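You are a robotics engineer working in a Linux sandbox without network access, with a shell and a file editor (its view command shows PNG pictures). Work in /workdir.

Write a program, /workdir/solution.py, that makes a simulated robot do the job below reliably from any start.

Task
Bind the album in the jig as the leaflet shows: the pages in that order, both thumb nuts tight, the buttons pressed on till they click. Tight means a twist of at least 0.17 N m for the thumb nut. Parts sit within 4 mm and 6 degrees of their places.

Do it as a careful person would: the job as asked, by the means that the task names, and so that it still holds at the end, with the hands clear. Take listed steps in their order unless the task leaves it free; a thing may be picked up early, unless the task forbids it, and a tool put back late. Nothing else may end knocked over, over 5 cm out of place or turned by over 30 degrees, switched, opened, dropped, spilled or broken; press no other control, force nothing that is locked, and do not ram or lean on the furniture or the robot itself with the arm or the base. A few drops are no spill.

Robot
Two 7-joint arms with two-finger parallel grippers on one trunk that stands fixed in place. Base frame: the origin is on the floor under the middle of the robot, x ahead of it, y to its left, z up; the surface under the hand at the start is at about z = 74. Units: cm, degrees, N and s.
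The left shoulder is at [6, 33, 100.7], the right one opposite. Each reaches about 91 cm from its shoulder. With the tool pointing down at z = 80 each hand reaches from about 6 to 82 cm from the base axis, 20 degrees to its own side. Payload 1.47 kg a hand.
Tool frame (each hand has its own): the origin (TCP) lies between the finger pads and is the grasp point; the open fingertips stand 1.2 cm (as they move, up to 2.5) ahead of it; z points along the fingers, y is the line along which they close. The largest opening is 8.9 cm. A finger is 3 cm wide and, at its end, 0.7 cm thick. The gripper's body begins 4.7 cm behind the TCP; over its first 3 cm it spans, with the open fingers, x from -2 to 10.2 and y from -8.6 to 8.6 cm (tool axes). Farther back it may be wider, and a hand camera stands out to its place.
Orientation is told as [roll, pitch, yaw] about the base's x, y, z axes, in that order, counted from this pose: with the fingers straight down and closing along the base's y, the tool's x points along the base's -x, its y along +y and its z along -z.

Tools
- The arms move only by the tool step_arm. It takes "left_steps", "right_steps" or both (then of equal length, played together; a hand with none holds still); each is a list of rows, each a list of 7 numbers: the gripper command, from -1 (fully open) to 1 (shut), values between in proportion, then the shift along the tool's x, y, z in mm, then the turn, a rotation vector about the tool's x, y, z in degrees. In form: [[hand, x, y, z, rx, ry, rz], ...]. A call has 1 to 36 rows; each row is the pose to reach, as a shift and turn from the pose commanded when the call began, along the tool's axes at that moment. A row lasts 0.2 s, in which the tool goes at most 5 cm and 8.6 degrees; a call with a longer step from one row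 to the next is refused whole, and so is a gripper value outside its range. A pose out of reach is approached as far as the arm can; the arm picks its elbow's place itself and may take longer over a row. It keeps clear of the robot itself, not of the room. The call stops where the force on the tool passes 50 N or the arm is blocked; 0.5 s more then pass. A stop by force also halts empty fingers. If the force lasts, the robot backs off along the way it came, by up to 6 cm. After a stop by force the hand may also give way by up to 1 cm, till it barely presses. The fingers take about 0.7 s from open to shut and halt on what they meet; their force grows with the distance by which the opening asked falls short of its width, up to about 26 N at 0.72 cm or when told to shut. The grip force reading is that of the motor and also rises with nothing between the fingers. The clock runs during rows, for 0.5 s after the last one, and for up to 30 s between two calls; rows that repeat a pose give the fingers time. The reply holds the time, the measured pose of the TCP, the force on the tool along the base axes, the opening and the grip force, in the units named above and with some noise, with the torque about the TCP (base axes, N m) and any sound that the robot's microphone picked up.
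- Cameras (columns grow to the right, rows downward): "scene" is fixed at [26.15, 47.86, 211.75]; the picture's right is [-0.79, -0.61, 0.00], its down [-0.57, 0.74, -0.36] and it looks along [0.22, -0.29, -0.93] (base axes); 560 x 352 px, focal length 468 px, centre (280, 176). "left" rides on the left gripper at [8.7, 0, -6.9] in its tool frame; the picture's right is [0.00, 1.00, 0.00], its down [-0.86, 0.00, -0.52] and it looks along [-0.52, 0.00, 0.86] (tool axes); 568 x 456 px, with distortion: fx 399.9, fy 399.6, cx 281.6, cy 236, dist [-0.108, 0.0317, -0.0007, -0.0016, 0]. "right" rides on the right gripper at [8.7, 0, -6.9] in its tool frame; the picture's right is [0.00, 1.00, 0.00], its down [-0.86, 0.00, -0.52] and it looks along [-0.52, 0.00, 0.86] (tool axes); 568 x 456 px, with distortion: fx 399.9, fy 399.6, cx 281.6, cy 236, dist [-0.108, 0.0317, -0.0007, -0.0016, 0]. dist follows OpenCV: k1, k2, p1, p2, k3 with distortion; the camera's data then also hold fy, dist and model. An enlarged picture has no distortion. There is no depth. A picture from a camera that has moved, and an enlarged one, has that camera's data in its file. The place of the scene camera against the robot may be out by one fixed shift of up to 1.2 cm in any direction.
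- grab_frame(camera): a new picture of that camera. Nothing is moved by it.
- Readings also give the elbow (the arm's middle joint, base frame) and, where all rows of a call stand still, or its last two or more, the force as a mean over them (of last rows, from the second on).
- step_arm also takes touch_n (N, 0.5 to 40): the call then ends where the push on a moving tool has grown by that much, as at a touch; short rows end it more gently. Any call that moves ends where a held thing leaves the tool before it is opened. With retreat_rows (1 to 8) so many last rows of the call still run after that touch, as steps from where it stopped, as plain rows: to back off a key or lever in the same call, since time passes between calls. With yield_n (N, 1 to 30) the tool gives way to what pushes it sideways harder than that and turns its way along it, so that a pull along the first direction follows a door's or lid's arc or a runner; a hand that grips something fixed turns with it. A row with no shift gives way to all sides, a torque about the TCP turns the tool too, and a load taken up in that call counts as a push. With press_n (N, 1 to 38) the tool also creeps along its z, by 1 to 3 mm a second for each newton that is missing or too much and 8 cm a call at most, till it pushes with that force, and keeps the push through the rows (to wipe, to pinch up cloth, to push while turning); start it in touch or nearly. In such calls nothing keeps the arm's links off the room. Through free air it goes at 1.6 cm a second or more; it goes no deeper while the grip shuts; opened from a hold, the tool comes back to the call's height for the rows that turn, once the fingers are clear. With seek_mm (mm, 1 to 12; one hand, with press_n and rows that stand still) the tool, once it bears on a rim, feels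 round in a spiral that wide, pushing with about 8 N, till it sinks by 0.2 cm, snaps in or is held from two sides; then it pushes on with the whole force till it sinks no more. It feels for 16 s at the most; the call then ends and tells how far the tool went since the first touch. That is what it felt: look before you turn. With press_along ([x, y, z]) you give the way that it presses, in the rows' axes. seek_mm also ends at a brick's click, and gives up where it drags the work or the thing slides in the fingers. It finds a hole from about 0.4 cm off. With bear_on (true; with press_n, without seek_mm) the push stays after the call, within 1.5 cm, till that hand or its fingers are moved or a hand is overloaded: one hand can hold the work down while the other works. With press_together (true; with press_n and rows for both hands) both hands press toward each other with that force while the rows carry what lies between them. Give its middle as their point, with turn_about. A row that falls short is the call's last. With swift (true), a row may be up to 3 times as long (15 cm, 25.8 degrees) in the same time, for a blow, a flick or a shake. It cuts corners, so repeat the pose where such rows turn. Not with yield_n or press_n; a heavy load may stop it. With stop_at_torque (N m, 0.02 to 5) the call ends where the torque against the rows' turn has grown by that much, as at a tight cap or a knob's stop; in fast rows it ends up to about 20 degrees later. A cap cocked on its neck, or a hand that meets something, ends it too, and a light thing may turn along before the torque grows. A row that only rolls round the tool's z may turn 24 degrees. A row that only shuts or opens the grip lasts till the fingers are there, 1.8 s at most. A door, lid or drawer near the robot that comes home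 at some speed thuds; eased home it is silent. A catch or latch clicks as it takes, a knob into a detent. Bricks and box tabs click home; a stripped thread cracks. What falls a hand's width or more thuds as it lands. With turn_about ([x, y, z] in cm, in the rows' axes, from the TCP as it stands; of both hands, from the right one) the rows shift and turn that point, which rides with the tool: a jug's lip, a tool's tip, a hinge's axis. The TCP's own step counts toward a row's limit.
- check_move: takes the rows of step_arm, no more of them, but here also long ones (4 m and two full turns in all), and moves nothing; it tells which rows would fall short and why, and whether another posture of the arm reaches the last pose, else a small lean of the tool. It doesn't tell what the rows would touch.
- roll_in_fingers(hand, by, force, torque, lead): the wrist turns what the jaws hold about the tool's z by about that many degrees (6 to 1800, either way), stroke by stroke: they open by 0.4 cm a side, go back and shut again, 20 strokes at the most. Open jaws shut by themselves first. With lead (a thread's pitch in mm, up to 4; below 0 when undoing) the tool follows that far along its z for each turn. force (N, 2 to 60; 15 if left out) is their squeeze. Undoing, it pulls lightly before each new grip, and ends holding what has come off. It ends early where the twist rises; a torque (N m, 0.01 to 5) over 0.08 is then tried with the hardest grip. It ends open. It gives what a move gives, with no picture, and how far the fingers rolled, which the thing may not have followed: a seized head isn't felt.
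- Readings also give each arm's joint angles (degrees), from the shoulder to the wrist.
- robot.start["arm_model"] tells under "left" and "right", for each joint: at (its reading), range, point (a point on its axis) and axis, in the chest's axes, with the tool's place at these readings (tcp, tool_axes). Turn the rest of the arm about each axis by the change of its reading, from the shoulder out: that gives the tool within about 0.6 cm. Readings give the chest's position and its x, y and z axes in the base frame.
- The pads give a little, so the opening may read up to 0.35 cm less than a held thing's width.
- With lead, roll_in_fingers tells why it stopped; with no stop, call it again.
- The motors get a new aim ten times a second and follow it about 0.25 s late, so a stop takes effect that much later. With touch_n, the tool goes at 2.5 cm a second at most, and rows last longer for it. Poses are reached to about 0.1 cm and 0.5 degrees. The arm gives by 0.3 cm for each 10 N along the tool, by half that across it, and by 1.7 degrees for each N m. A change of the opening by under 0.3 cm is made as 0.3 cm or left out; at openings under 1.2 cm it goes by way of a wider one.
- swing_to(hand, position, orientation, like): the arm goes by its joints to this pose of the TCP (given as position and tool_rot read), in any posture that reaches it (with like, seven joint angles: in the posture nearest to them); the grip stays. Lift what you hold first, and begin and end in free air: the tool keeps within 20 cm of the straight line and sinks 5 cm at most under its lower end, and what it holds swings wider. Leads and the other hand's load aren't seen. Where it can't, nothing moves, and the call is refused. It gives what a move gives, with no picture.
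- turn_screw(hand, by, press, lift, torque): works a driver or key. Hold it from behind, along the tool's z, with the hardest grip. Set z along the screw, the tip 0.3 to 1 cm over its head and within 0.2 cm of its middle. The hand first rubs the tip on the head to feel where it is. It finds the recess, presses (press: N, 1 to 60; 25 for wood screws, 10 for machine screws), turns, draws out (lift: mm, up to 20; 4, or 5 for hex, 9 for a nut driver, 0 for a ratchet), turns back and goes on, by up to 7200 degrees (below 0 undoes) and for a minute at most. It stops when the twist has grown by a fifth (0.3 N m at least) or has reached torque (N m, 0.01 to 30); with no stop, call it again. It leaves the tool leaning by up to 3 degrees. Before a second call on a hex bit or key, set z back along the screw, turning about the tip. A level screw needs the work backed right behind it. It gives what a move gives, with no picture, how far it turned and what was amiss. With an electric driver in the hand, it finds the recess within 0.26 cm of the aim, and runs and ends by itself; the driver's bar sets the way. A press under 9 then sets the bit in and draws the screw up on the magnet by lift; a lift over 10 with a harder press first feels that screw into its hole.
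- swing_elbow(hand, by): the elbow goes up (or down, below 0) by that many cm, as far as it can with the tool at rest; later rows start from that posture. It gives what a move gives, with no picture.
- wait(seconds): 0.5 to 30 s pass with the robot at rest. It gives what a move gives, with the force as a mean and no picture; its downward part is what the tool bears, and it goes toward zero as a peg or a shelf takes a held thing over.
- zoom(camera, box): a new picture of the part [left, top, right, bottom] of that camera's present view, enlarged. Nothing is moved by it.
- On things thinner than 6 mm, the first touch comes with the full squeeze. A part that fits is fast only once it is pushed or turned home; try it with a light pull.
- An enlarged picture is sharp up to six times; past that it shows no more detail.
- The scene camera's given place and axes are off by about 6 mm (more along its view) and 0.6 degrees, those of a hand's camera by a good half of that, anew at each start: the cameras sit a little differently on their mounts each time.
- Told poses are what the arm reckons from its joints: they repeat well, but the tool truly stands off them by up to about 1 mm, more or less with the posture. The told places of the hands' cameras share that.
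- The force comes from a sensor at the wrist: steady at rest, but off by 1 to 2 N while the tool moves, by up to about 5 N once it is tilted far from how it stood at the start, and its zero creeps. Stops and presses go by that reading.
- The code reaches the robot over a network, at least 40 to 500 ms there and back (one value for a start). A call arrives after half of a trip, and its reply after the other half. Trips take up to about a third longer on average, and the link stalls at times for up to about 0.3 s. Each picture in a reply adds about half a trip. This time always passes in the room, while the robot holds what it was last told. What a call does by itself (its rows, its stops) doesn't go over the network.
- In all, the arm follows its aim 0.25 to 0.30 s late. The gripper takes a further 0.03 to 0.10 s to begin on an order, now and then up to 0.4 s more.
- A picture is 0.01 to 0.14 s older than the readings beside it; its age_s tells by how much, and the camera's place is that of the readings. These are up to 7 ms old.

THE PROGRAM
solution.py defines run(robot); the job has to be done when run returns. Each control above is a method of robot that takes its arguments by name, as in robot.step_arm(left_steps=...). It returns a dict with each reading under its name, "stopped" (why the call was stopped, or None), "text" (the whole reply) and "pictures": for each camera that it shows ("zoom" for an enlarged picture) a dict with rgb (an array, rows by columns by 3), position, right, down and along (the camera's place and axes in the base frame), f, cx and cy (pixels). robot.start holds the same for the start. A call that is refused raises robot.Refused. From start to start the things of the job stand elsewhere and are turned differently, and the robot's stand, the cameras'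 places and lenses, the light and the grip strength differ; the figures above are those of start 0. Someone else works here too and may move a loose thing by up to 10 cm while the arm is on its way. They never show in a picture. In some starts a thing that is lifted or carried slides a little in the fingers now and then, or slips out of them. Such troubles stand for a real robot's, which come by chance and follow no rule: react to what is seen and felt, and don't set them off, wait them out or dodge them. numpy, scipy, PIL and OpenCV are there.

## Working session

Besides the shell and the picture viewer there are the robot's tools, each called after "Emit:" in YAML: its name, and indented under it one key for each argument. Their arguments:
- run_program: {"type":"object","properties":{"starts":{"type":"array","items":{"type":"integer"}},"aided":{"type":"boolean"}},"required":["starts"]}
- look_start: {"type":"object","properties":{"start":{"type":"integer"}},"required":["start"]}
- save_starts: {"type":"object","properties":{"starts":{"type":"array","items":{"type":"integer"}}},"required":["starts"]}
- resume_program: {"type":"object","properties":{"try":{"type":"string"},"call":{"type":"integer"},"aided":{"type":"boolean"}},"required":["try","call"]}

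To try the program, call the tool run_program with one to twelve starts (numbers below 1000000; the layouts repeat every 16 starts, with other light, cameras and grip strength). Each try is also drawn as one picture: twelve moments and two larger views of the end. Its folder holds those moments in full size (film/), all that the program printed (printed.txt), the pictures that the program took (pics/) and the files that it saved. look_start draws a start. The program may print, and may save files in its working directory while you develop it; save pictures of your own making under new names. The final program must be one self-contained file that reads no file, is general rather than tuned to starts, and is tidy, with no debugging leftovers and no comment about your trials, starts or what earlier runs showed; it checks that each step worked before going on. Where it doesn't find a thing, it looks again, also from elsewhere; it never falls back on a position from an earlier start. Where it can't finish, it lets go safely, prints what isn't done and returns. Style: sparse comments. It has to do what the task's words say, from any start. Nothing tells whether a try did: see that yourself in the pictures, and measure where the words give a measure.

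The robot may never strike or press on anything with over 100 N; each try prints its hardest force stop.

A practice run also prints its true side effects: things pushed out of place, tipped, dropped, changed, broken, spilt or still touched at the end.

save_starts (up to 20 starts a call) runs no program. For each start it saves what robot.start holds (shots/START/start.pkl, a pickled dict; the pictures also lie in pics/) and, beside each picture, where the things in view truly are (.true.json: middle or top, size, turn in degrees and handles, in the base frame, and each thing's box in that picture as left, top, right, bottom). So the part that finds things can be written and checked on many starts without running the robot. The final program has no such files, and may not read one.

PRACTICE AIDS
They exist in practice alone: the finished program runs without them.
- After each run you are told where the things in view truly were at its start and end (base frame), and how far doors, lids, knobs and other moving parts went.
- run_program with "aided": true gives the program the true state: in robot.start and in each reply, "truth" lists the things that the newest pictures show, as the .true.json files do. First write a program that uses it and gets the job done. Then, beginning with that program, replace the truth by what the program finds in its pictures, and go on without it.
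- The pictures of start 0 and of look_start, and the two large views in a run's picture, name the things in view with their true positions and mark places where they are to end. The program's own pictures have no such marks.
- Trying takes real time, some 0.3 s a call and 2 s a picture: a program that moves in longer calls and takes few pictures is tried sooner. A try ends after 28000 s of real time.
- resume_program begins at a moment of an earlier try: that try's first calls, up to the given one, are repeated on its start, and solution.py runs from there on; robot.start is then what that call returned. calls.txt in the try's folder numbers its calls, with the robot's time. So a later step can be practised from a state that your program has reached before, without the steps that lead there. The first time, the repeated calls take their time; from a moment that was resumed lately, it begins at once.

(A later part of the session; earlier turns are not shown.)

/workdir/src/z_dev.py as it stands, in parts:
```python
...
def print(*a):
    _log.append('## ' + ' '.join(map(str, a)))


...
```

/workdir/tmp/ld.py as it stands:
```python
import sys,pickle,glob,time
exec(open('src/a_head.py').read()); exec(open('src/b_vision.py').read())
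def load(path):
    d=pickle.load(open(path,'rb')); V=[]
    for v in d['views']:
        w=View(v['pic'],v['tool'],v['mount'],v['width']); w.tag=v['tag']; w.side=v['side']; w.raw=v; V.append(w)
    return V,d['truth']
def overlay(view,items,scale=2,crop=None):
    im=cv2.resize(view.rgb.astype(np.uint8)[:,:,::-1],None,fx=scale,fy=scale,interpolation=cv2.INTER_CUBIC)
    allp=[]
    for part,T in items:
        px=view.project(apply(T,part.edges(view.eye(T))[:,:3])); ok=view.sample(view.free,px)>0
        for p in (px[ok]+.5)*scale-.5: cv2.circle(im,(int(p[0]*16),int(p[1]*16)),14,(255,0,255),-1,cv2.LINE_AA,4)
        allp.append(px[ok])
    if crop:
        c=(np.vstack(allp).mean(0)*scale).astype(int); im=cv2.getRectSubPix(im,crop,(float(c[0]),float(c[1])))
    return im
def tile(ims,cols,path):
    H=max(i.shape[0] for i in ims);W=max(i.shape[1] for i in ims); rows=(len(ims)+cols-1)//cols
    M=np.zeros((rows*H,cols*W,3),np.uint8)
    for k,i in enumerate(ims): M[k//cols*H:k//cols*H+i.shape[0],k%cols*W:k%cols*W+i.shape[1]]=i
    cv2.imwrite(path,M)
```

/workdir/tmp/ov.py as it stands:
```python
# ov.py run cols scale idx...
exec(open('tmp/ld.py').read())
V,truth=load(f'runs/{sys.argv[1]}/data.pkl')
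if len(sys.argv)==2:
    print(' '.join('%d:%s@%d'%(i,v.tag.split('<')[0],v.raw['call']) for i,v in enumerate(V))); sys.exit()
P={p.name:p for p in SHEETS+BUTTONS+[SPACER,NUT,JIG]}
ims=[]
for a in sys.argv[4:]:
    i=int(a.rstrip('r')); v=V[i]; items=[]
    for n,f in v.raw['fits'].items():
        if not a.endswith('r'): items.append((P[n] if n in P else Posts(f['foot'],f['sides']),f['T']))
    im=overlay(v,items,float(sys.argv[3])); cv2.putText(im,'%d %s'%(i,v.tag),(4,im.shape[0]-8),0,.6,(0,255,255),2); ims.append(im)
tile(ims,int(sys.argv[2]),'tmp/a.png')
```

View /workdir/runs/019_start45/film.png

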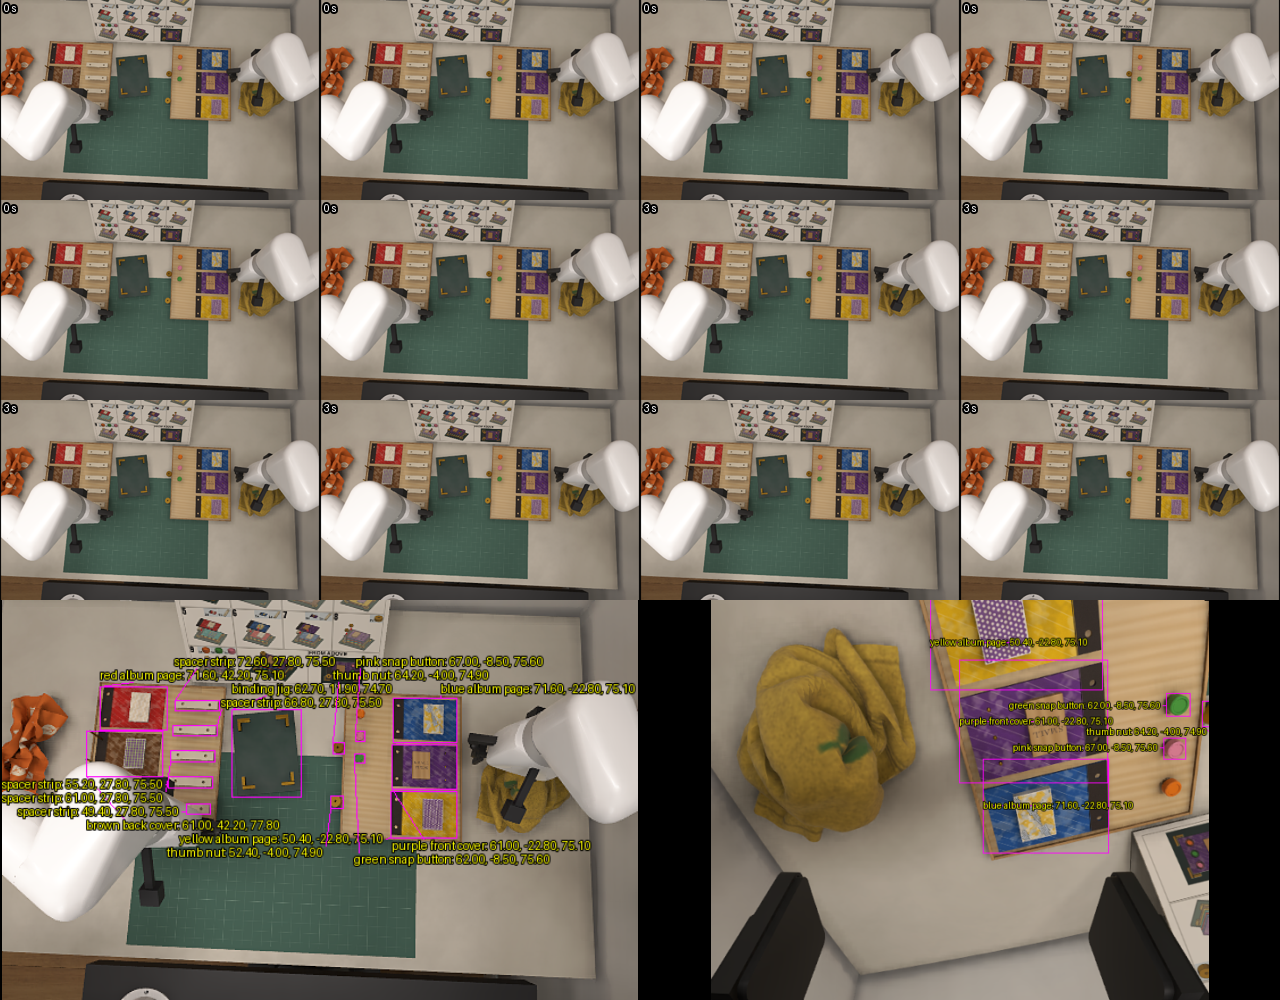

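```bash
cd /workdir && ls tmp/mon* ; python3 tmp/ov.py 019_start34 3 0.8 82 83 84 86 && cp tmp/a.png tmp/b.png; python3 tmp/ov.py 019_start37 3 0.8 71 72 75; python3 - <<'E'
import cv2,numpy as np
a,b=cv2.imread('/workdir/tmp/b.png'),cv2.imread('/workdir/tmp/a.png'); h=b.shape[0]; w=b.shape[1]//3
a[h:,w:]=b[:,:2*w]; cv2.imwrite('/workdir/tmp/a.png',a)
E
for r in runs/01[789]_*; do echo -n "$r "; grep -m1 "^1 " $r/log.txt 2>/dev/null | grep -o "J=.*" | cut -c1-60; done; grep -l leant runs/01[789]*/log.txt; python3 - <<'E'
import pickle
for s in range(16):
    st=pickle.load(open(f'/workdir/shots/{s}/start.pkl','rb')); print(s,*[(st[a+'_position'],st[a+'_tool_rot'][2],[round(j) for j in st[a+'_joint angles']],[round(j) for j in st[a+'_elbow']]) for a in('left','right')])
E
```

```text
tmp/mon.sh
tmp/mont.py
runs/017_start19 J=[-5, -27, -10, 144, -5, 63, -12] stop=None
runs/017_start20 J=[-5, -27, -9, 143, -5, 64, -12] stop=None
runs/017_start22 J=[-5, -27, -9, 143, -5, 63, -12] stop=None
runs/017_start24 J=[-5, -27, -9, 144, -5, 63, -12] stop=None
runs/018_start19 J=[-5, -27, -10, 144, -4, 63, -12] stop=None
runs/018_start20 J=[-5, -27, -9, 143, -5, 63, -11] stop=None
runs/018_start22 J=[-5, -27, -10, 144, -5, 63, -11] stop=None
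runs/018_start24 runs/018_start27 J=[-5, -27, -10, 143, -5, 63, -12] stop=None
runs/018_start31 J=[-5, -27, -10, 144, -5, 63, -11] stop=None
runs/019_start32 J=[-5, -27, -10, 144, -4, 63, -12] stop=None
runs/019_start33 J=[-6, -27, -9, 144, -5, 63, -12] stop=None
runs/019_start34 J=[-5, -27, -10, 144, -5, 63, -12] stop=None
runs/019_start37 J=[-5, -27, -10, 144, -5, 63, -11] stop=None
runs/019_start39 J=[-5, -27, -10, 144, -5, 63, -11] stop=None
runs/019_start40 J=[-5, -27, -10, 143, -5, 63, -12] stop=None
runs/019_start41 J=[-5, -27, -10, 144, -4, 63, -11] stop=None
runs/019_start42 J=[-5, -27, -10, 143, -5, 63, -11] stop=None
runs/019_start45 J=[106, -40, -82, 103, -39, 83, -137] stop=stopped (right ha
runs/019_start46 J=[-5, -27, -10, 143, -5, 63, -11] stop=None
runs/019_start45/log.txt
0 ([48.37, 22.74, 100.4], 0.1, [93, -27, -68, 118, -26, 74, -145], [12, 44, 128]) ([52.54, -22.23, 98.55], 0.0, [-70, 23, 93, 112, -25, 71, -148], [15, -42, 128])
1 ([38.62, 6.42, 106.46], 0.0, [37, -12, 2, 113, 0, 78, -141], [5, 33, 130]) ([40.55, -22.32, 107.8], 0.0, [78, -36, -44, 120, -24, 88, -139], [7, -47, 127])
2 ([45.75, 6.77, 99.4], 0.2, [29, 0, 5, 112, 0, 68, -146], [10, 30, 130]) ([41.57, -33.53, 105.5], 0.0, [-65, -40, 46, 124, 28, 86, 152], [3, -17, 125])
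3 ([44.56, 12.64, 105.87], 0.1, [41, -9, -12, 111, -2, 77, -150], [7, 33, 130]) ([49.22, -21.95, 97.75], 0.0, [80, -11, -62, 120, -11, 65, -157], [10, -37, 130])
4 ([42.71, 17.75, 101.02], -0.1, [39, -16, -15, 126, -4, 70, -154], [4, 36, 130]) ([42.33, -18.76, 103.33], 0.1, [81, -29, -49, 123, -22, 78, -139], [8, -45, 128])
5 ([45.56, 8.0, 104.32], 0.0, [28, -2, 4, 107, 0, 75, -148], [9, 31, 130]) ([57.93, -31.83, 100.26], 0.0, [114, -44, -88, 98, -44, 86, -148], [19, -49, 122])
6 ([37.57, 11.26, 106.87], 0.0, [54, -20, -16, 119, -6, 80, -140], [4, 38, 130]) ([56.62, -28.45, 100.64], 0.0, [115, -38, -88, 101, -39, 82, -147], [18, -47, 124])
7 ([44.02, 14.33, 99.75], 0.1, [40, -10, -13, 122, -2, 67, -152], [7, 34, 130]) ([43.03, -16.87, 101.01], 0.0, [83, -24, -51, 124, -19, 73, -140], [9, -42, 129])
8 ([41.83, 19.81, 105.66], 0.0, [38, -20, -15, 121, -5, 78, -155], [3, 37, 130]) ([41.47, -20.55, 101.45], 0.0, [80, -33, -49, 128, -25, 77, -138], [8, -46, 127])
9 ([43.9, 14.64, 99.55], 0.0, [40, -10, -13, 123, -2, 67, -152], [6, 34, 130]) ([47.08, -21.44, 98.48], 0.1, [76, -16, -55, 123, -14, 67, -152], [9, -39, 130])
10 ([38.1, 9.07, 106.27], 0.1, [43, -15, -5, 117, -1, 78, -142], [4, 35, 130]) ([42.54, -24.86, 102.61], 0.0, [90, -47, -56, 125, -37, 87, -133], [10, -52, 123])
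11 ([43.91, 14.6, 99.22], 0.0, [40, -10, -13, 124, -2, 67, -152], [7, 34, 130]) ([41.7, -20.06, 107.95], 0.0, [80, -31, -46, 117, -22, 86, -139], [8, -45, 128])
12 ([37.02, 12.82, 108.5], 0.1, [61, -23, -22, 118, -8, 83, -139], [4, 40, 130]) ([43.29, -16.28, 100.29], 0.0, [83, -22, -52, 124, -18, 71, -140], [9, -41, 129])
13 ([45.24, 19.43, 99.59], 0.1, [35, -12, -14, 124, -3, 67, -158], [6, 35, 130]) ([55.83, -29.67, 99.77], 0.1, [-70, 27, 86, 105, -28, 75, -156], [16, -44, 127])
14 ([44.68, 11.91, 99.92], 0.0, [41, -7, -12, 119, -2, 68, -150], [8, 33, 130]) ([40.69, -22.08, 103.55], 0.0, [78, -36, -47, 126, -26, 81, -138], [7, -48, 126])
15 ([42.85, 17.52, 100.21], -0.1, [39, -15, -14, 126, -4, 68, -154], [5, 36, 130]) ([47.03, -25.44, 99.3], 0.2, [75, -22, -57, 124, -20, 70, -153], [8, -42, 129])
```

View /workdir/tmp/a.png

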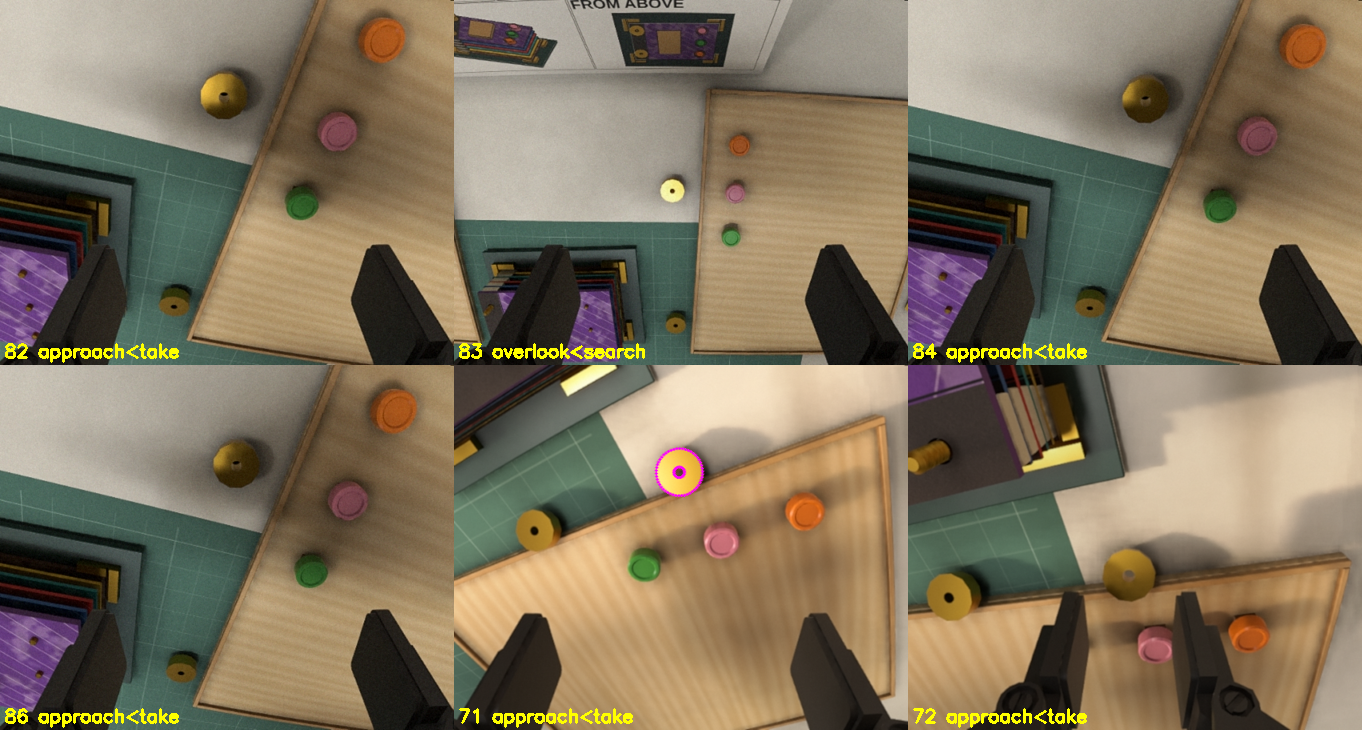

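```bash
cd /workdir && wc -l src/*.py && cat build.sh && cat src/a_head.py && cat src/z_dev.py
```

```text
   89 src/a_head.py
  420 src/b_vision.py
  188 src/c_arm.py
  475 src/d_task.py
  132 src/z_dev.py
 1304 total
#!/bin/sh
cd /workdir
if [ "$1" = final ]; then cat src/a_head.py src/b_vision.py src/c_arm.py src/d_task.py > solution.py
else cat src/a_head.py src/b_vision.py src/c_arm.py src/d_task.py $1 src/z_dev.py > solution.py; fi
python3 -c "import ast;ast.parse(open('/workdir/solution.py').read())" && wc -l solution.py
"""Binds the post-bound album in its jig. Lengths are in cm, angles in degrees, poses are 4 x 4."""
import re
from contextlib import suppress
from itertools import islice, product

import cv2
import numpy as np
from scipy import fft, ndimage
from scipy.optimize import least_squares
from scipy.spatial.transform import Rotation

DOWN = np.diag([-1.0, 1.0, -1.0, 1.0])


# Poses

def shift(x=0.0, y=0.0, z=0.0):
    T = np.eye(4)
    T[:3, 3] = x, y, z
    return T


def turn(x=0.0, y=0.0, z=0.0):
    T = np.eye(4)
    T[:3, :3] = cv2.Rodrigues(np.radians(np.array([x, y, z], float)))[0]
    return T


def flat(x, y, z, yaw=0.0):
    return shift(x, y, z) @ turn(z=yaw)


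def pose(d):
    return shift(*d[:3]) @ turn(*d[3:])


def nudged(T, d):
    """T shifted by d[:3] and turned about its own origin by d[3:], both along the base axes."""
    return shift(*(T[:3, 3] + d[:3])) @ turn(*d[3:]) @ shift(*-T[:3, 3]) @ T


def offset(A, B):
    """The d for which nudged(A, d) is B."""
    spin = Rotation.from_matrix(B[:3, :3] @ A[:3, :3].T).as_rotvec(degrees=True)
    return np.r_[B[:3, 3] - A[:3, 3], spin]


def apply(T, points):
    return np.asarray(points, float) @ T[:3, :3].T + T[:3, 3]


def inv(T):
    return np.linalg.inv(T)


def wrap(angle, period=360.0):
    return (angle + period / 2) % period - period / 2


def yaw_of(T):
    return np.degrees(np.arctan2(T[1, 0] - T[0, 1], T[0, 0] + T[1, 1]))


def tilt_of(T):
    return np.degrees(np.arccos(np.clip(T[2, 2], -1, 1)))


def lean_of(T):
    return offset(flat(0, 0, 0, yaw_of(T)), T)[3:]


def gap(A, B):
    return np.hypot(*(A[:2, 3] - B[:2, 3]))


def aimed_at(camera, z):
    return camera[:2, 3] + camera[:2, 2] * (z - camera[2, 3]) / camera[2, 2]


def crossing(eyes, points):
    """Where the rays from the eyes through the points pass closest."""
    rays = [(point - eye) / np.linalg.norm(point - eye) for eye, point in zip(eyes, points)]
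    across = [np.eye(3) - np.outer(ray, ray) for ray in rays]
    return np.linalg.solve(sum(across), sum(A @ eye for A, eye in zip(across, eyes)))


def fingertip(opening):
    """How far the fingertips stand ahead of the TCP."""
    return np.sqrt(5.25 ** 2 - (opening / 2 - 1) ** 2) - 2.72


import pickle, time, traceback, sys
_run = run
_views, _fits, _log = [], [], []


class _Robot:
    def __init__(s, robot):
        s._r = robot; s.start = robot.start; s.Refused = robot.Refused; s.n = s.t = 0; s.truth = robot.start.get('truth')
    def __getattr__(s, name):
        f = getattr(s._r, name)
        def call(**kw):
            r = f(**kw); s.n += 1; s.t = r.get('time_s', s.t)
            s.truth = r.get('truth', s.truth)
            side = 'left' if 'left_steps' in kw or kw.get('hand') == 'left' else 'right'
            if 'left_position' in r:
                opts = {k: v for k, v in kw.items() if 'steps' not in k}
                _log.append('%d t=%.0f %s %s %s n=%d %s %s w=%.2f F=%s M=%s J=%s stop=%s' % (s.n, r['time_s'], name, side[0], opts, len(kw.get(side + '_steps', [])), r[side + '_position'], r[side + '_tool_rot'], r[side + '_width'], r[side + '_ft_force'], r[side + '_torque'], [round(j) for j in r[side + '_joint angles']], r['stopped']))
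                extra = {k: v for k, v in r.items() if not k.startswith(('left', 'right', 'chest')) and k not in ('text', 'time_s', 'stopped', 'pictures', 'truth')}
                if extra: _log.append('     ' + str(extra))
                if name != 'step_arm' or 'press_n' in kw or 'short' in r['text']: _log.append('     TEXT ' + ' | '.join(l for l in r['text'].split('\n') if not l.startswith(('left', 'right', 'chest'))))
            else:
                _log.append('%d %s %s view=%d' % (s.n, name, kw, len(_views)))
            return r
        return call


_look = Arm.look
def _look2(self):
    got = {}
    grab = self.robot.grab_frame
    class R:
        def grab_frame(s, **kw):
            r = grab(**kw); got['pic'] = r['pictures'][self.side]; return r
    robot, self.robot = self.robot, R()
    try: v = _look(self)
    finally: self.robot = robot
    v.index = len(_views)
    pic = dict(got['pic']); pic['rgb'] = np.array(pic['rgb'], np.uint8)
    f = sys._getframe(1)
    _views.append(dict(pic=pic, tool=v.tool, mount=self.mount, width=self.width, side=self.side, tag=f.f_code.co_name + '<' + f.f_back.f_code.co_name, truth=robot.truth, call=robot.n, fits={}))
    return v
Arm.look = _look2

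def _fmt(v):
    if isinstance(v, Part): return v.name.split()[0]
    if isinstance(v, Arm): return v.side[0]
    if isinstance(v, View): return 'v%d' % v.index
    if isinstance(v, np.ndarray) and v.shape == (4, 4):
        W = v @ DOWN if v[2, 2] < -0.5 else v
        return '<%.2f %.2f %.2f y%.1f t%.1f>' % (*W[:3, 3], yaw_of(W), tilt_of(W))
    if isinstance(v, np.ndarray): return str(np.round(v, 2).tolist())
    if isinstance(v, (list, tuple)): return '(' + ','.join(map(_fmt, v[:6])) + ')'
    if isinstance(v, (float, np.floating)): return '%.2f' % v
    return str(v)


def _keep(view, part, T, q):
    if hasattr(view, 'index'):
        _views[view.index]['fits'][part.name] = dict(T=T, q=q, foot=getattr(part, 'foot', None), sides=getattr(part, 'sides', None))


def _trace(owner, name, enter=None, leave=None):
    f = getattr(owner, name)
    def g(self, *a, **k):
        if enter: _log.append('## > %s %s' % (name, _fmt(enter(self, *a))))
        try:
            r = f(self, *a, **k)
        except (Amiss, Blocked, Slipped, Stuck) as e:
            if not hasattr(e, 'told'):
                e.told = True; tb = traceback.extract_tb(e.__traceback__)[-1]
                _log.append('## !! %s %s in %s:%d (%s) hold=%s' % (type(e).__name__, e, tb.name, tb.lineno, name, _fmt(self.arm.hold) if getattr(self, 'arm', None) else ''))
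                _events.append('%s:%s@%d' % (_state[0], tb.name, _state[1].n))
            raise
        if leave: _log.append('## < %s %s' % (name, _fmt(leave(self, r, *a))))
        return r
    setattr(owner, name, g)


_events, _state = [], ['', None]
_best_fit = best_fit
def best_fit(view, part, T, *a):
    q, P = _best_fit(view, part, T, *a); _keep(view, part, P, q)
    _log.append('##   fit %s %s q=%.2f d=%s' % (_fmt(view), _fmt(part), q, _fmt(offset(np.eye(4), inv(T) @ P))))
    return q, P


def _recognised(b, r, view, part, T):
    if r is not None: _keep(view, part, r, 0)
    return [view, part, r, view.support(part, r) if r is not None else sight(view, part, T, b.table)]


def _installing(b, part, seats):
    _state[0] = '%d%s' % (len(b.fitted), _fmt(part))
    _log.append('## STATE ' + repr(dict(step=len(b.fitted), table=float(b.table), anchor=b.anchor.tolist(), album=b.album.tolist(), side=b.arm.side,
        mounts=[a.mount.tolist() for a in b.arms], places={p.name: [T.tolist() for T in v] for p, v in b.places.items()}, fitted=[T.tolist() for _, T in b.fitted])))
    return [len(b.fitted), part]


_trace(Binder, 'install', _installing)
_trace(Binder, 'survey', None, lambda b, r: ' '.join('%s:%d' % (_fmt(p), len(v)) for p, v in b.places.items()))
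_trace(Binder, 'feel_table', None, lambda b, r, arm: b.table)
_trace(Binder, 'calibrate', lambda b, arm: _state.append(arm.mount) or arm, lambda b, r, arm: offset(_state[-1], arm.mount))
_trace(Binder, 'find_jig', None, lambda b, r: b.anchor)
_trace(Binder, 'search', None, lambda b, r, part, near: [part, near, r])
_trace(Binder, 'recognise', None, _recognised)
_trace(Binder, 'take', None, lambda b, r: [b.arm, r, b.arm.width, offset(np.eye(4), b.part.grasp() @ b.arm.hold)])
_trace(Binder, 'put_down', lambda b: b.part, lambda b, r: b.spot)
_trace(Binder, 'find_album', None, lambda b, r, *a: offset(b.anchor, b.album))
_trace(Binder, 'look_at_load', None, lambda b, r: offset(np.eye(4), b.part.grasp() @ b.arm.hold))
_trace(Binder, 'check', None, lambda b, r, seat: offset(b.album @ seat, b.spot))
for _n in ('fit_part', 'prepare', 'clear_off'): _trace(Binder, _n)
_trace(Arm, 'sink', None, lambda a, r, T, end, *x: [r, 'to', end, offset(T, a.pose)[[0, 1, 3, 4, 5]], a.force])
_trace(Arm, 'roll', None, lambda a, r, by: [r, a.pose])

_print = print
def print(*a):
    _log.append('## ' + ' '.join(map(str, a)))


def run(robot):
    t0 = time.time()
    r = _state[1] = _Robot(robot)
    try:
        _run(r)
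    except Exception:
        _log.append('## ' + traceback.format_exc()); _print(traceback.format_exc()[-400:])
    finally:
        pickle.dump(dict(views=_views, truth=robot.start.get('truth')), open('data.pkl', 'wb'))
        open('log.txt', 'w').write('\n'.join(_log) + '\n')
        _print('calls', r.n, 'real %.0f s' % (time.time() - t0), '|', 'sim %s' % r.t, ' '.join(_events), *[l for l in _log if l.startswith('## Stopped')])
```

```bash
cd /workdir && cat src/b_vision.py
```

```text
# The kit. Each part's origin is the middle of its underside; a sheet's spine lies towards its -x.

TRAY, STAND, JIG_PLATE = 0.6, 1.2, 0.8
BLOCK = 0.7
POST_X, POST_Y, POST_TOP, POST_RADIUS, THREAD = -5.9, 3.0, 6.4, 0.25, 1.3
STUD_X = 4.5
PITCH, TWIST = 1.0, 0.25


def segment(a, b, pitch=0.25):
    a, b = np.array(a, float), np.array(b, float)
    length = np.linalg.norm(b - a)
    n = max(1, int(length / pitch))
    points = a + np.outer((np.arange(n) + 0.5) / n, b - a)
    return np.hstack([points, np.tile((b - a) / length, (n, 1))])


def arc(x, y, z, radius, middle=0.0, sweep=360.0, pitch=0.15):
    n = max(3, int(np.radians(sweep) * radius / pitch))
    a = np.radians(middle + sweep * ((np.arange(n) + 0.5) / n - 0.5))
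    c, s = np.cos(a), np.sin(a)
    return np.column_stack([x + radius * c, y + radius * s, np.full(n, z), -s, c, np.zeros(n)])


def box(x0, x1, y0, y1, z0, z1, eye):
    """Edges of the top, and the foot of each side that the eye sees clearly."""
    corners = np.array([[x0, y0], [x1, y0], [x1, y1], [x0, y1]])
    edges = []
    for a, b in zip(corners, np.roll(corners, -1, 0)):
        edges.append(segment([*a, z1], [*b, z1]))
        outward = np.array([b[1] - a[1], a[0] - b[0]]) / np.linalg.norm(b - a)
        if eye is not None and (eye[:2] - a) @ outward > 0.08 * (eye[2] - z1):
            edges.append(segment([*a, z0], [*b, z0]))
    return edges


def drum(x, y, radius, z0, z1, eye, pitch=0.15):
    """The outline that an upright cylinder adds to its top: two flanks and the near foot."""
    if eye is None or np.hypot(eye[0] - x, eye[1] - y) < radius + 0.05 * eye[2]:
        return []
    facing = np.degrees(np.arctan2(eye[1] - y, eye[0] - x))
    half = np.degrees(np.arccos(radius / np.hypot(eye[0] - x, eye[1] - y)))
    flanks = [(x + radius * np.cos(a), y + radius * np.sin(a)) for a in np.radians([facing - half, facing + half])]
    return [arc(x, y, z0, radius, facing, 2 * half, pitch)] + [segment([*p, z0], [*p, z1], pitch) for p in flanks]


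class Part:
    """A kind of part: its edges as seen from an eye (rows of point and direction), its colour and its grip."""
    period, cell = 360.0, 0.2
    levels, most_lean = (STAND, TRAY, 0.0), 18
    width, grip_x, play, sure = 0.0, 0.0, 1.0, 0.8

    def __init__(self, name, hue=None):
        self.name, self.hue = name, hue

    def twins(self, T):
        """The poses in which the part looks the same as in T."""
        return [T @ turn(z=yaw) for yaw in np.arange(0, 360, self.period or 15)]

    def centred(self, view, T):
        return T

    def lowest(self, T):
        return apply(T, self.edges()[:, :3] * [1, 1, 0])[:, 2].min()

    def grasp(self, lean=np.eye(4)):
        """The tool's pose in the part's frame."""
        return shift(self.grip_x, 0, self.grip_z) @ lean @ shift(z=fingertip(self.width - 0.2)) @ DOWN


class Sheet(Part):
    radius, levels, play, most_lean = 8.5, (TRAY, 0.0), 1.8, 3
    patch = np.array([[x, y, 0.3] for x in np.arange(-4.2, 6.6, 0.5) for y in (-4.2, -3.9, 3.9, 4.2)])
    spine = np.array([[x, y, 0.3] for x in (-6.6, -6.0, -5.2) for y in np.arange(-2.0, 2.1, 0.5)])

    def __init__(self, name, hue, thickness, block=(1.8, 2.1, 3.3), holes=True):
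        super().__init__(name, hue)
        self.thickness, self.block, self.holes = thickness, block, holes
        self.height = thickness + BLOCK
        self.width, self.grip_x, self.grip_z = 2 * block[2], min(0.4, block[0]), thickness + 0.12

    def edges(self, eye=None):
        t, (x, dx, dy) = self.thickness, self.block
        edges = box(-7, 7, -4.7, 4.7, 0, t, eye) + box(x - dx, x + dx, -dy, dy, t, t + BLOCK, eye)
        edges.append(segment([-4.7, -4.7, t], [-4.7, 4.7, t], 0.15))
        if self.holes and eye is not None:
            edges += [arc(POST_X, y, t, 0.325) for y in (-POST_Y, POST_Y)]
        return np.vstack(edges)

    def looks_right(self, view, T):
        hue, saturation, value = view.colour(apply(T, self.patch))
        spine = view.colour(apply(T, self.spine))
        nearest = min(SHEETS, key=lambda sheet: abs(wrap(sheet.hue - hue)))
        return nearest is self and saturation > 0.3 and not spine[1] * spine[2] > 0.65 * saturation * value


class Spacer(Part):
    radius, height, thickness, period = 4.8, 0.7, 0.7, 180.0
    width, grip_z, most_lean = 1.8, 0.12, 9
    patch = np.array([[x, y, 0.7] for x in np.arange(-2.2, 2.3, 0.4) for y in (-0.5, 0, 0.5)])

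    def edges(self, eye=None):
        holes = [arc(x, 0, 0.7, 0.33, pitch=0.1) for x in (-POST_Y, POST_Y)]
        return np.vstack(box(-4.7, 4.7, -0.9, 0.9, 0, 0.7, eye) + holes)

    def looks_right(self, view, T):
        _, saturation, value = view.colour(apply(T, self.patch))
        holes = [view.colour(apply(T, arc(x, 0, 0.7, 0.12)[:, :3]))[2] for x in (-POST_Y, POST_Y)]
        return saturation < 0.45 and np.fmin(*holes) < 0.8 * value


class Nut(Part):
    radius, height, period, cell = 1.212, 1.3, 0.0, 0.1
    width, grip_z, levels, sure = 2.45, 0.45, (TRAY, 0.0), 0.65

    def edges(self, eye=None):
        top = [arc(0, 0, 1.3, self.radius), arc(0, 0, 1.3, 0.275, pitch=0.08)]
        return np.vstack(top + drum(0, 0, self.radius, 0.4, 1.3, eye))

    def centred(self, view, T):
        """T moved onto the dark hole nearby."""
        grid = np.stack([*np.meshgrid(*[np.arange(-0.6, 0.61, 0.04)] * 2), np.full((31, 31), self.height)], -1)
        shade = cv2.GaussianBlur(view.sample(view.rgb, view.project(apply(T, grid))).sum(2), (0, 0), 3)
        return T @ shift(*grid.reshape(-1, 3)[shade.argmin(), :2])

    def looks_right(self, view, T):
        hue, saturation, value = view.colour(apply(T, arc(0, 0, 1.3, 0.75)[:, :3]))
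        hole = view.colour(apply(T, arc(0, 0, 1.3, 0.08)[:, :3]))[2]
        return abs(wrap(hue - self.hue)) < 28 and max(saturation, value - 0.2) > 0.55 and hole < 0.8 * value


class Button(Part):
    radius, height, period, cell = 0.965, 0.9, 0.0, 0.1
    width, grip_z, sure = 1.95, 0.25, 0.65

    def edges(self, eye=None):
        if eye is None:
            return arc(0, 0, 0.6, self.radius, pitch=0.1)
        facing = np.degrees(np.arctan2(eye[1], eye[0]))
        top = [arc(0, 0, 0.85, self.radius, facing + 180, 180, 0.1), arc(0, 0, 0.88, 0.62, pitch=0.25)]
        near = drum(0, 0, self.radius, 0, 0.85, eye, 0.1) or [arc(0, 0, 0.85, self.radius, facing, 180, 0.1)]
        return np.vstack(top + near)

    def looks_right(self, view, T):
        hue, saturation, value = view.colour(apply(T, arc(0, 0, 0.85, 0.5)[:, :3]))
        middle = view.colour(apply(T, arc(0, 0, 0.9, 0.1)[:, :3]))[2]
        spread, least = (11, 0.6) if self.hue == 22 else (28, 0.15)
        return abs(wrap(hue - self.hue)) < spread and saturation > least and middle > 0.8 * value


class Jig(Part):
    radius, height, period, levels, sure = 11.5, 1.5, 180.0, (0.0,), 0.55

    def edges(self, eye=None):
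        edges = box(-9.2, 9.2, -6.9, 6.9, 0, 0.7, eye)
        for sx in (-1, 1):
            for sy in (-1, 1):
                for xs, ys in (((7.29, 7.9), (2.9, 5.62)), ((5.1, 7.1), (5.0, 5.62))):
                    edges += box(*sorted(sx * x for x in xs), *sorted(sy * y for y in ys), 0.8, 1.47, None)
        return np.vstack(edges)

    def looks_right(self, view, T):
        corners = [[x * sx, y * sy, 1.45] for x, y in ((5.8, 5.35), (6.6, 5.35), (7.65, 4.6), (7.65, 3.6))
                   for sx in (-1, 1) for sy in (-1, 1)]
        hue, saturation, _ = view.colour(apply(T, corners))
        return abs(wrap(hue - self.hue)) < 25 and saturation > 0.35


class Posts(Part):
    """The stretch of the posts that stands out of the stack, in the back cover's frame."""

    def __init__(self, foot, sides=(-1, 1)):
        super().__init__('posts', 42)
        self.foot, self.sides = min(foot, POST_TOP - 0.2), sides

    def edges(self, eye):
        edges = []
        for y in np.array(self.sides) * POST_Y:
            facing = np.degrees(np.arctan2(eye[1] - y, eye[0] - POST_X))
            edges += drum(POST_X, y, POST_RADIUS, max(self.foot, POST_TOP - 3.5), POST_TOP - 0.1, eye, 0.1)[1:]
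            edges.append(arc(POST_X, y, POST_TOP - 0.1, POST_RADIUS, facing + 180, 180, 0.04))
            edges.append(arc(POST_X, y, POST_TOP, 0.155, pitch=0.04))
        return np.vstack(edges)


BACK = Sheet('brown back cover', 22, 0.4, holes=False)
FRONT = Sheet('purple front cover', 285, 0.4, block=(-0.8, 1.9, 3.0))
PAGES = [Sheet(colour + ' page', hue, 0.25) for colour, hue in (('yellow', 48), ('teal', 178), ('red', 357), ('blue', 212))]
SHEETS = [BACK] + PAGES + [FRONT]
SPACER, NUT, JIG = Spacer('spacer strip'), Nut('thumb nut', 42), Jig('jig', 42)
BUTTONS = [Button(colour + ' button', hue) for colour, hue in (('orange', 22), ('green', 112), ('pink', 342))]


# Seeing

def vivid(change):
    """A colour change with its hue part doubled, so that shadows count for less."""
    return 2 * change - change.mean(-1, keepdims=True)


def edge_field(rgb):
    """Edge directions as doubled angles; the length is near 1 on a clean edge and 0 on a plain face."""
    image = np.log(cv2.GaussianBlur(rgb, (0, 0), 0.8) + 30)
    gx, gy = (vivid(cv2.Sobel(image, cv2.CV_32F, dx, 1 - dx, scale=1 / 8)) for dx in (1, 0))
    xx, yy, xy = ((a * b).sum(2) for a, b in ((gx, gx), (gy, gy), (gx, gy)))
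    return (xx - yy + 2j * xy) / (xx + yy + 0.04 ** 2)


class View:
    """A hand camera's picture with the camera's pose and a mask of what the fingers leave free."""

    def __init__(self, picture, tool, mount, opening):
        self.rgb = picture['rgb'].astype(np.float32)
        self.tool, self.camera = tool, tool @ mount
        self.focal = np.array([picture['f'], picture.get('fy', picture['f'])])
        self.middle = np.array([picture['cx'], picture['cy']])
        self.dist = picture.get('dist', np.zeros(5))
        self.matches, self.blurred = {}, {0: self.rgb}
        self.free = np.ones(self.rgb.shape[:2], np.uint8)
        self.free[[0, 1, -2, -1]] = self.free[:, [0, 1, -2, -1]] = 0
        tip, y = fingertip(opening), opening / 2
        finger = [[x, y + dy, tip + dz] for x in (-1.8, 1.8) for dy, dz in ((-0.15, 0.1), (1.0, 0.1), (-0.15, -4), (2.2, -4))]
        for side in (-1, 1):
            self.hide(apply(tool, np.array(finger) * [1, side, 1]))

    def hide(self, points, margin=0):
        outline = cv2.convexHull(self.project(points).astype(np.int32))
        cv2.fillConvexPoly(self.free, outline, 0)
        if margin:
            cv2.polylines(self.free, [outline], True, 0, 2 * margin)

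    def project(self, points):
        q = (points - self.camera[:3, 3]) @ self.camera[:3, :3]
        x, y = (np.clip(q[..., k] / np.maximum(q[..., 2], 0.1), -1.5, 1.5) for k in (0, 1))
        k1, k2, p1, p2, k3 = self.dist
        r = x * x + y * y
        a = 1 + r * (k1 + r * (k2 + r * k3))
        u, v = x * a + 2 * p1 * x * y + p2 * (r + 2 * x * x), y * a + p1 * (r + 2 * y * y) + 2 * p2 * x * y
        return np.stack([u, v], -1) * self.focal + self.middle

    def sample(self, image, pixels):
        maps = pixels.reshape(len(pixels), -1, 2).astype(np.float32)
        return cv2.remap(image, maps, None, cv2.INTER_LINEAR).reshape(pixels.shape[:-1] + image.shape[2:])

    def colour(self, points):
        """Hue, saturation and value of the median colour at these points; nan where none is in sight."""
        pixels = self.project(points)
        seen = self.sample(self.free, pixels) > 0
        if not seen.any():
            return np.full(3, np.nan)
        median = np.median(self.sample(self.rgb, pixels)[seen], 0) / 255
        return cv2.cvtColor(np.float32([[median]]), cv2.COLOR_RGB2HSV)[0, 0]

    def square_on(self, plane, steps):
        """The picture on a square grid in this plane (rows along y), and where it is valid."""
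        pixels = self.project(apply(plane, np.stack([*np.meshgrid(steps, steps), np.zeros((len(steps),) * 2)], -1)))
        scale = (steps[1] - steps[0]) * self.focal[0] / (self.camera[2, 3] - plane[2, 3])
        blur = round(0.3 * scale, 1) if scale > 1.5 else 0
        if blur not in self.blurred:
            self.blurred[blur] = cv2.GaussianBlur(self.rgb, (0, 0), blur)
        return self.sample(self.blurred[blur], pixels), cv2.erode(self.sample(self.free, pixels), np.ones((5, 5), np.uint8))

    def project_edges(self, edges, T):
        points = apply(T, edges[:, :3])
        pixels = self.project(points)
        along = self.project(points + 0.01 * edges[:, 3:] @ T[:3, :3].T) - pixels
        along /= np.linalg.norm(along, axis=1, keepdims=True) + 1e-9
        return pixels, along, along[:, ::-1] * [1, -1]

    def slopes(self, pixels, across, along, steps):
        """Relative colour change across each edge, at these distances from it."""
        grid = (pixels[:, None, None] + across[:, None, None] * steps[:, None, None]
                + along[:, None, None] * np.array([-1.2, 0, 1.2])[:, None])
        a, b = (self.sample(self.rgb, grid + s * across[:, None, None]).mean(2) for s in (-0.8, 0.8))
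        free = self.sample(self.free, grid).min(2)
        return free * np.linalg.norm(vivid((a - b) / ((a + b).mean(1, keepdims=True) / 2 + 30)), axis=2)

    def eye(self, T):
        return apply(inv(T), self.camera[:3, 3])

    def in_sight(self, part, T):
        """Which of the part's edges nothing known hides."""
        return self.sample(self.free, self.project(apply(T, part.edges(self.eye(T))[:, :3]))) > 0

    def support(self, part, T, expected=0.55):
        """The share of the part's edges that the picture bears out. At least the expected share is counted."""
        seen = self.in_sight(part, T)
        if not seen.any():
            return 0.0
        pixels, along, across = self.project_edges(part.edges(self.eye(T))[seen], T)
        steps = np.array([-0.5, 0.5])
        a, b = (self.slopes(pixels, p, q, steps).max(1) ** 2 for p, q in ((across, along), (along, across)))
        return float(np.mean((a - b) / (a + b + 0.06 ** 2)) * min(1, seen.mean() / expected))


def candidates(view, part, planes, radius, cell, count):
    """The poses in these planes, round their origins, at which the part's top edges match the picture best."""
    def template(yaw):
        spin, image = np.exp(1j * np.radians(yaw)), np.zeros((len(levels), n, n), np.complex64)
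        p, t = np.rint((edges[:, 0] + 1j * edges[:, 1]) * spin / cell), (edges[:, 3] + 1j * edges[:, 4]) * spin
        np.add.at(image, (np.searchsorted(levels, edges[:, 2]), p.imag.astype(int), p.real.astype(int)), -t * t)
        return fft.fft2(image).conj()

    n = fft.next_fast_len(int(2 * (radius + part.radius) / cell) + 2)
    steps = (np.arange(n) - n // 2) * cell
    edges, yaws = part.edges(), np.arange(0, max(part.period, 1), 3.0)
    levels = np.unique(edges[:, 2])
    templates = list(map(template, yaws)) if len(planes) > 1 else map(template, yaws)
    found = []
    for plane in planes:
        images = [view.square_on(plane @ shift(z=level), steps) for level in levels]
        spectra = fft.fft2(np.complex64([edge_field(image) * valid for image, valid in images]))
        scores = np.array([fft.ifft2((spectra * pattern).sum(0)).real.copy() for pattern in templates])
        best = scores.max(0) / len(edges) * (np.hypot(*np.meshgrid(steps, steps)) <= radius)
        peaks = np.argwhere((best == ndimage.maximum_filter(best, int(1.2 / cell) | 1)) & (best > 0.12))
        for i, j in sorted(map(tuple, peaks), key=lambda at: -best[at])[:count]:
            found.append((best[i, j], plane @ flat(steps[j], steps[i], 0, yaws[scores[:, i, j].argmax()])))
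    return [T for _, T in sorted(found, key=lambda pair: -pair[0])]


def fit(view, part, T, freedom, reach=0.3):
    """Pulls the part's edges onto the picture's. freedom is the spread allowed about T, in the part's axes."""
    prior, freedom = T, np.maximum(freedom, 1e-4)
    tiny = np.diag([0.01, 0.01, 0.01, 0.1, 0.1, 0.1])
    scale = view.focal[0] / np.linalg.norm(view.eye(T))
    steps = np.arange(-12, 12.1, 0.5)
    for widths in (np.linspace(np.clip(0.6 * reach * scale, 1.5, 5), 1.5, 8), [1.5, 1.3, 1.1, 1.0, 1.0], [0.9] * 6):
        edges = part.edges(view.eye(T))
        pixels, along, across = view.project_edges(edges, T)
        J = np.column_stack([((view.project(apply(T @ pose(d), edges[:, :3])) - pixels) * across).sum(1) / d.sum() for d in tiny])
        slope = view.slopes(pixels, across, along, steps) * (view.sample(view.free, pixels) > 0)[:, None]
        before, here, after = slope[:, :-2], slope[:, 1:-1], slope[:, 2:]
        peak = (here > before) & (here >= after) & (before * after > 0)
        places = steps[1:-1] + 0.25 * peak * (after - before) / (2 * here - before - after + 1e-9 + ~peak)
        strength = peak * here ** 2 / (here + 0.15)
        d, so_far = np.zeros(6), offset(np.eye(4), inv(prior) @ T)
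        for width in widths:
            pull = strength * np.exp(-0.5 * ((places - (J @ d)[:, None]) / width) ** 2)
            share = pull / (pull.sum(1, keepdims=True) + 0.03)
            d = np.linalg.solve((J.T * share.sum(1)) @ J + np.diag(freedom ** -2.0),
                                J.T @ (share * places).sum(1) - so_far / freedom ** 2)
        T = T @ pose(d)
    return T


def best_fit(view, part, T, freedom, starts, least=0.3):
    """The support and pose of the best fit from several starts about T. Slipping out of sight is no gain."""
    expected = max(least, 0.9 * view.in_sight(part, T).mean())
    fits = [fit(view, part, fit(view, part, T @ start, freedom, 0.2), freedom, 0.1) for start in starts]
    return max(((view.support(part, P, expected), P) for P in fits), key=lambda pair: pair[0])


def settle(view, part, T):
    """The support and pose of a fit that leaves height and lean free."""
    for reach in (0.6, 0.4, 0.2):
        T = fit(view, part, T, [0.5, 0.5, 0.6, 6, 6, 3] if part.period else [0.3, 0.3, 0.4, 1, 1, 0], reach)
    return view.support(part, T, 0.4), T


def sight(view, part, T, table):
    """Refines a rough pose of a part that lies about. Gives how well the picture bears it out, and the pose."""
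    def at_height(P, z):
        ray = apply(P, [0, 0, part.height]) - view.camera[:3, 3]
        return shift(*(ray * (z - P[2, 3]) / ray[2])) @ P

    if T[2, 3] - table > 1.8 or (part.period and tilt_of(T) > 10):
        return settle(view, part, part.centred(view, T))
    spin = 3.0 if part.period else 0.0
    top = shift(z=part.height)
    T = rough = part.centred(view, flat(*apply(T, [0, 0, part.height]), yaw_of(T)) @ inv(top))
    for reach in (0.5, 0.3):
        T = fit(view, part, T, [0.5, 0.5, 0.6, 0, 0, spin], reach)
    level = table + min(part.levels, key=lambda z: abs(table + z - T[2, 3]))
    lying = fit(view, part, at_height(T, level), [0.3, 0.3, 0, 0, 0, spin])
    best = view.support(part, lying) + 0.03, lying
    if part.radius > 2:
        starts = [T] if 0.4 < best[0] < 0.87 else []
    elif part is NUT or best[0] < 0.8:
        leans = [turn(22 * np.cos(a), 22 * np.sin(a)) for a in np.radians(range(0, 360, 60))]
        starts = [at_height(rough @ top @ lean @ inv(top), table + 0.45) for lean in leans]
    else:
        starts = []
    for start in starts:
        leaning = fit(view, part, start, [0.3, 0.3, 0.2, 8, 8, spin], 0.15)
        if -0.2 < leaning[2, 3] - table < 1.8 and tilt_of(leaning) < 40 and view.support(part, leaning) > best[0]:
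            best = view.support(part, leaning), leaning
    return best


def detect(view, part, radius, table):
    """The poses round the picture's middle at which it shows such a part, each with its support."""
    key = type(part), part.height, part.width, radius
    if key not in view.matches:
        plane = shift(*aimed_at(view.camera, table), table + np.mean(part.levels))
        rough = candidates(view, part, [plane], radius, part.cell, 9)
        view.matches[key] = [sight(view, part, T, table) for T in rough]
    return [(support, T) for support, T in view.matches[key] if support > part.sure and part.looks_right(view, T)]


def hunt(view, part, middle, table):
    """Like detect, for a fallen part: it may lie at any height and lean."""
    planes = [shift(*middle, table + z) for z in np.arange(0, 6.6, 0.6)]
    if part.period:
        leans = [turn(tilt * np.cos(a), tilt * np.sin(a)) for tilt in (12, 24, 36) for a in np.radians(range(0, 360, 720 // tilt))]
        planes += [shift(*middle, table + z) @ lean for lean in leans for z in np.arange(-1, 7.1, 1.0)]
    rough = candidates(view, part, planes, 8, 1.5 * part.cell, 4)
    likely = (T for T in rough if -0.8 < part.lowest(T) - table < 6 and part.looks_right(view, T))
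    found = [settle(view, part, T) for T in islice(likely, 25)]
    return [(support, T) for support, T in found if support > part.sure - 0.1 and part.looks_right(view, T)]


def distinct(found):
    """The poses, best first, without repeats."""
    poses = []
    for _, T in sorted(found, key=lambda pair: -pair[0]):
        if all(gap(T, P) > 1.7 for P in poses):
            poses.append(T)
    return poses
```

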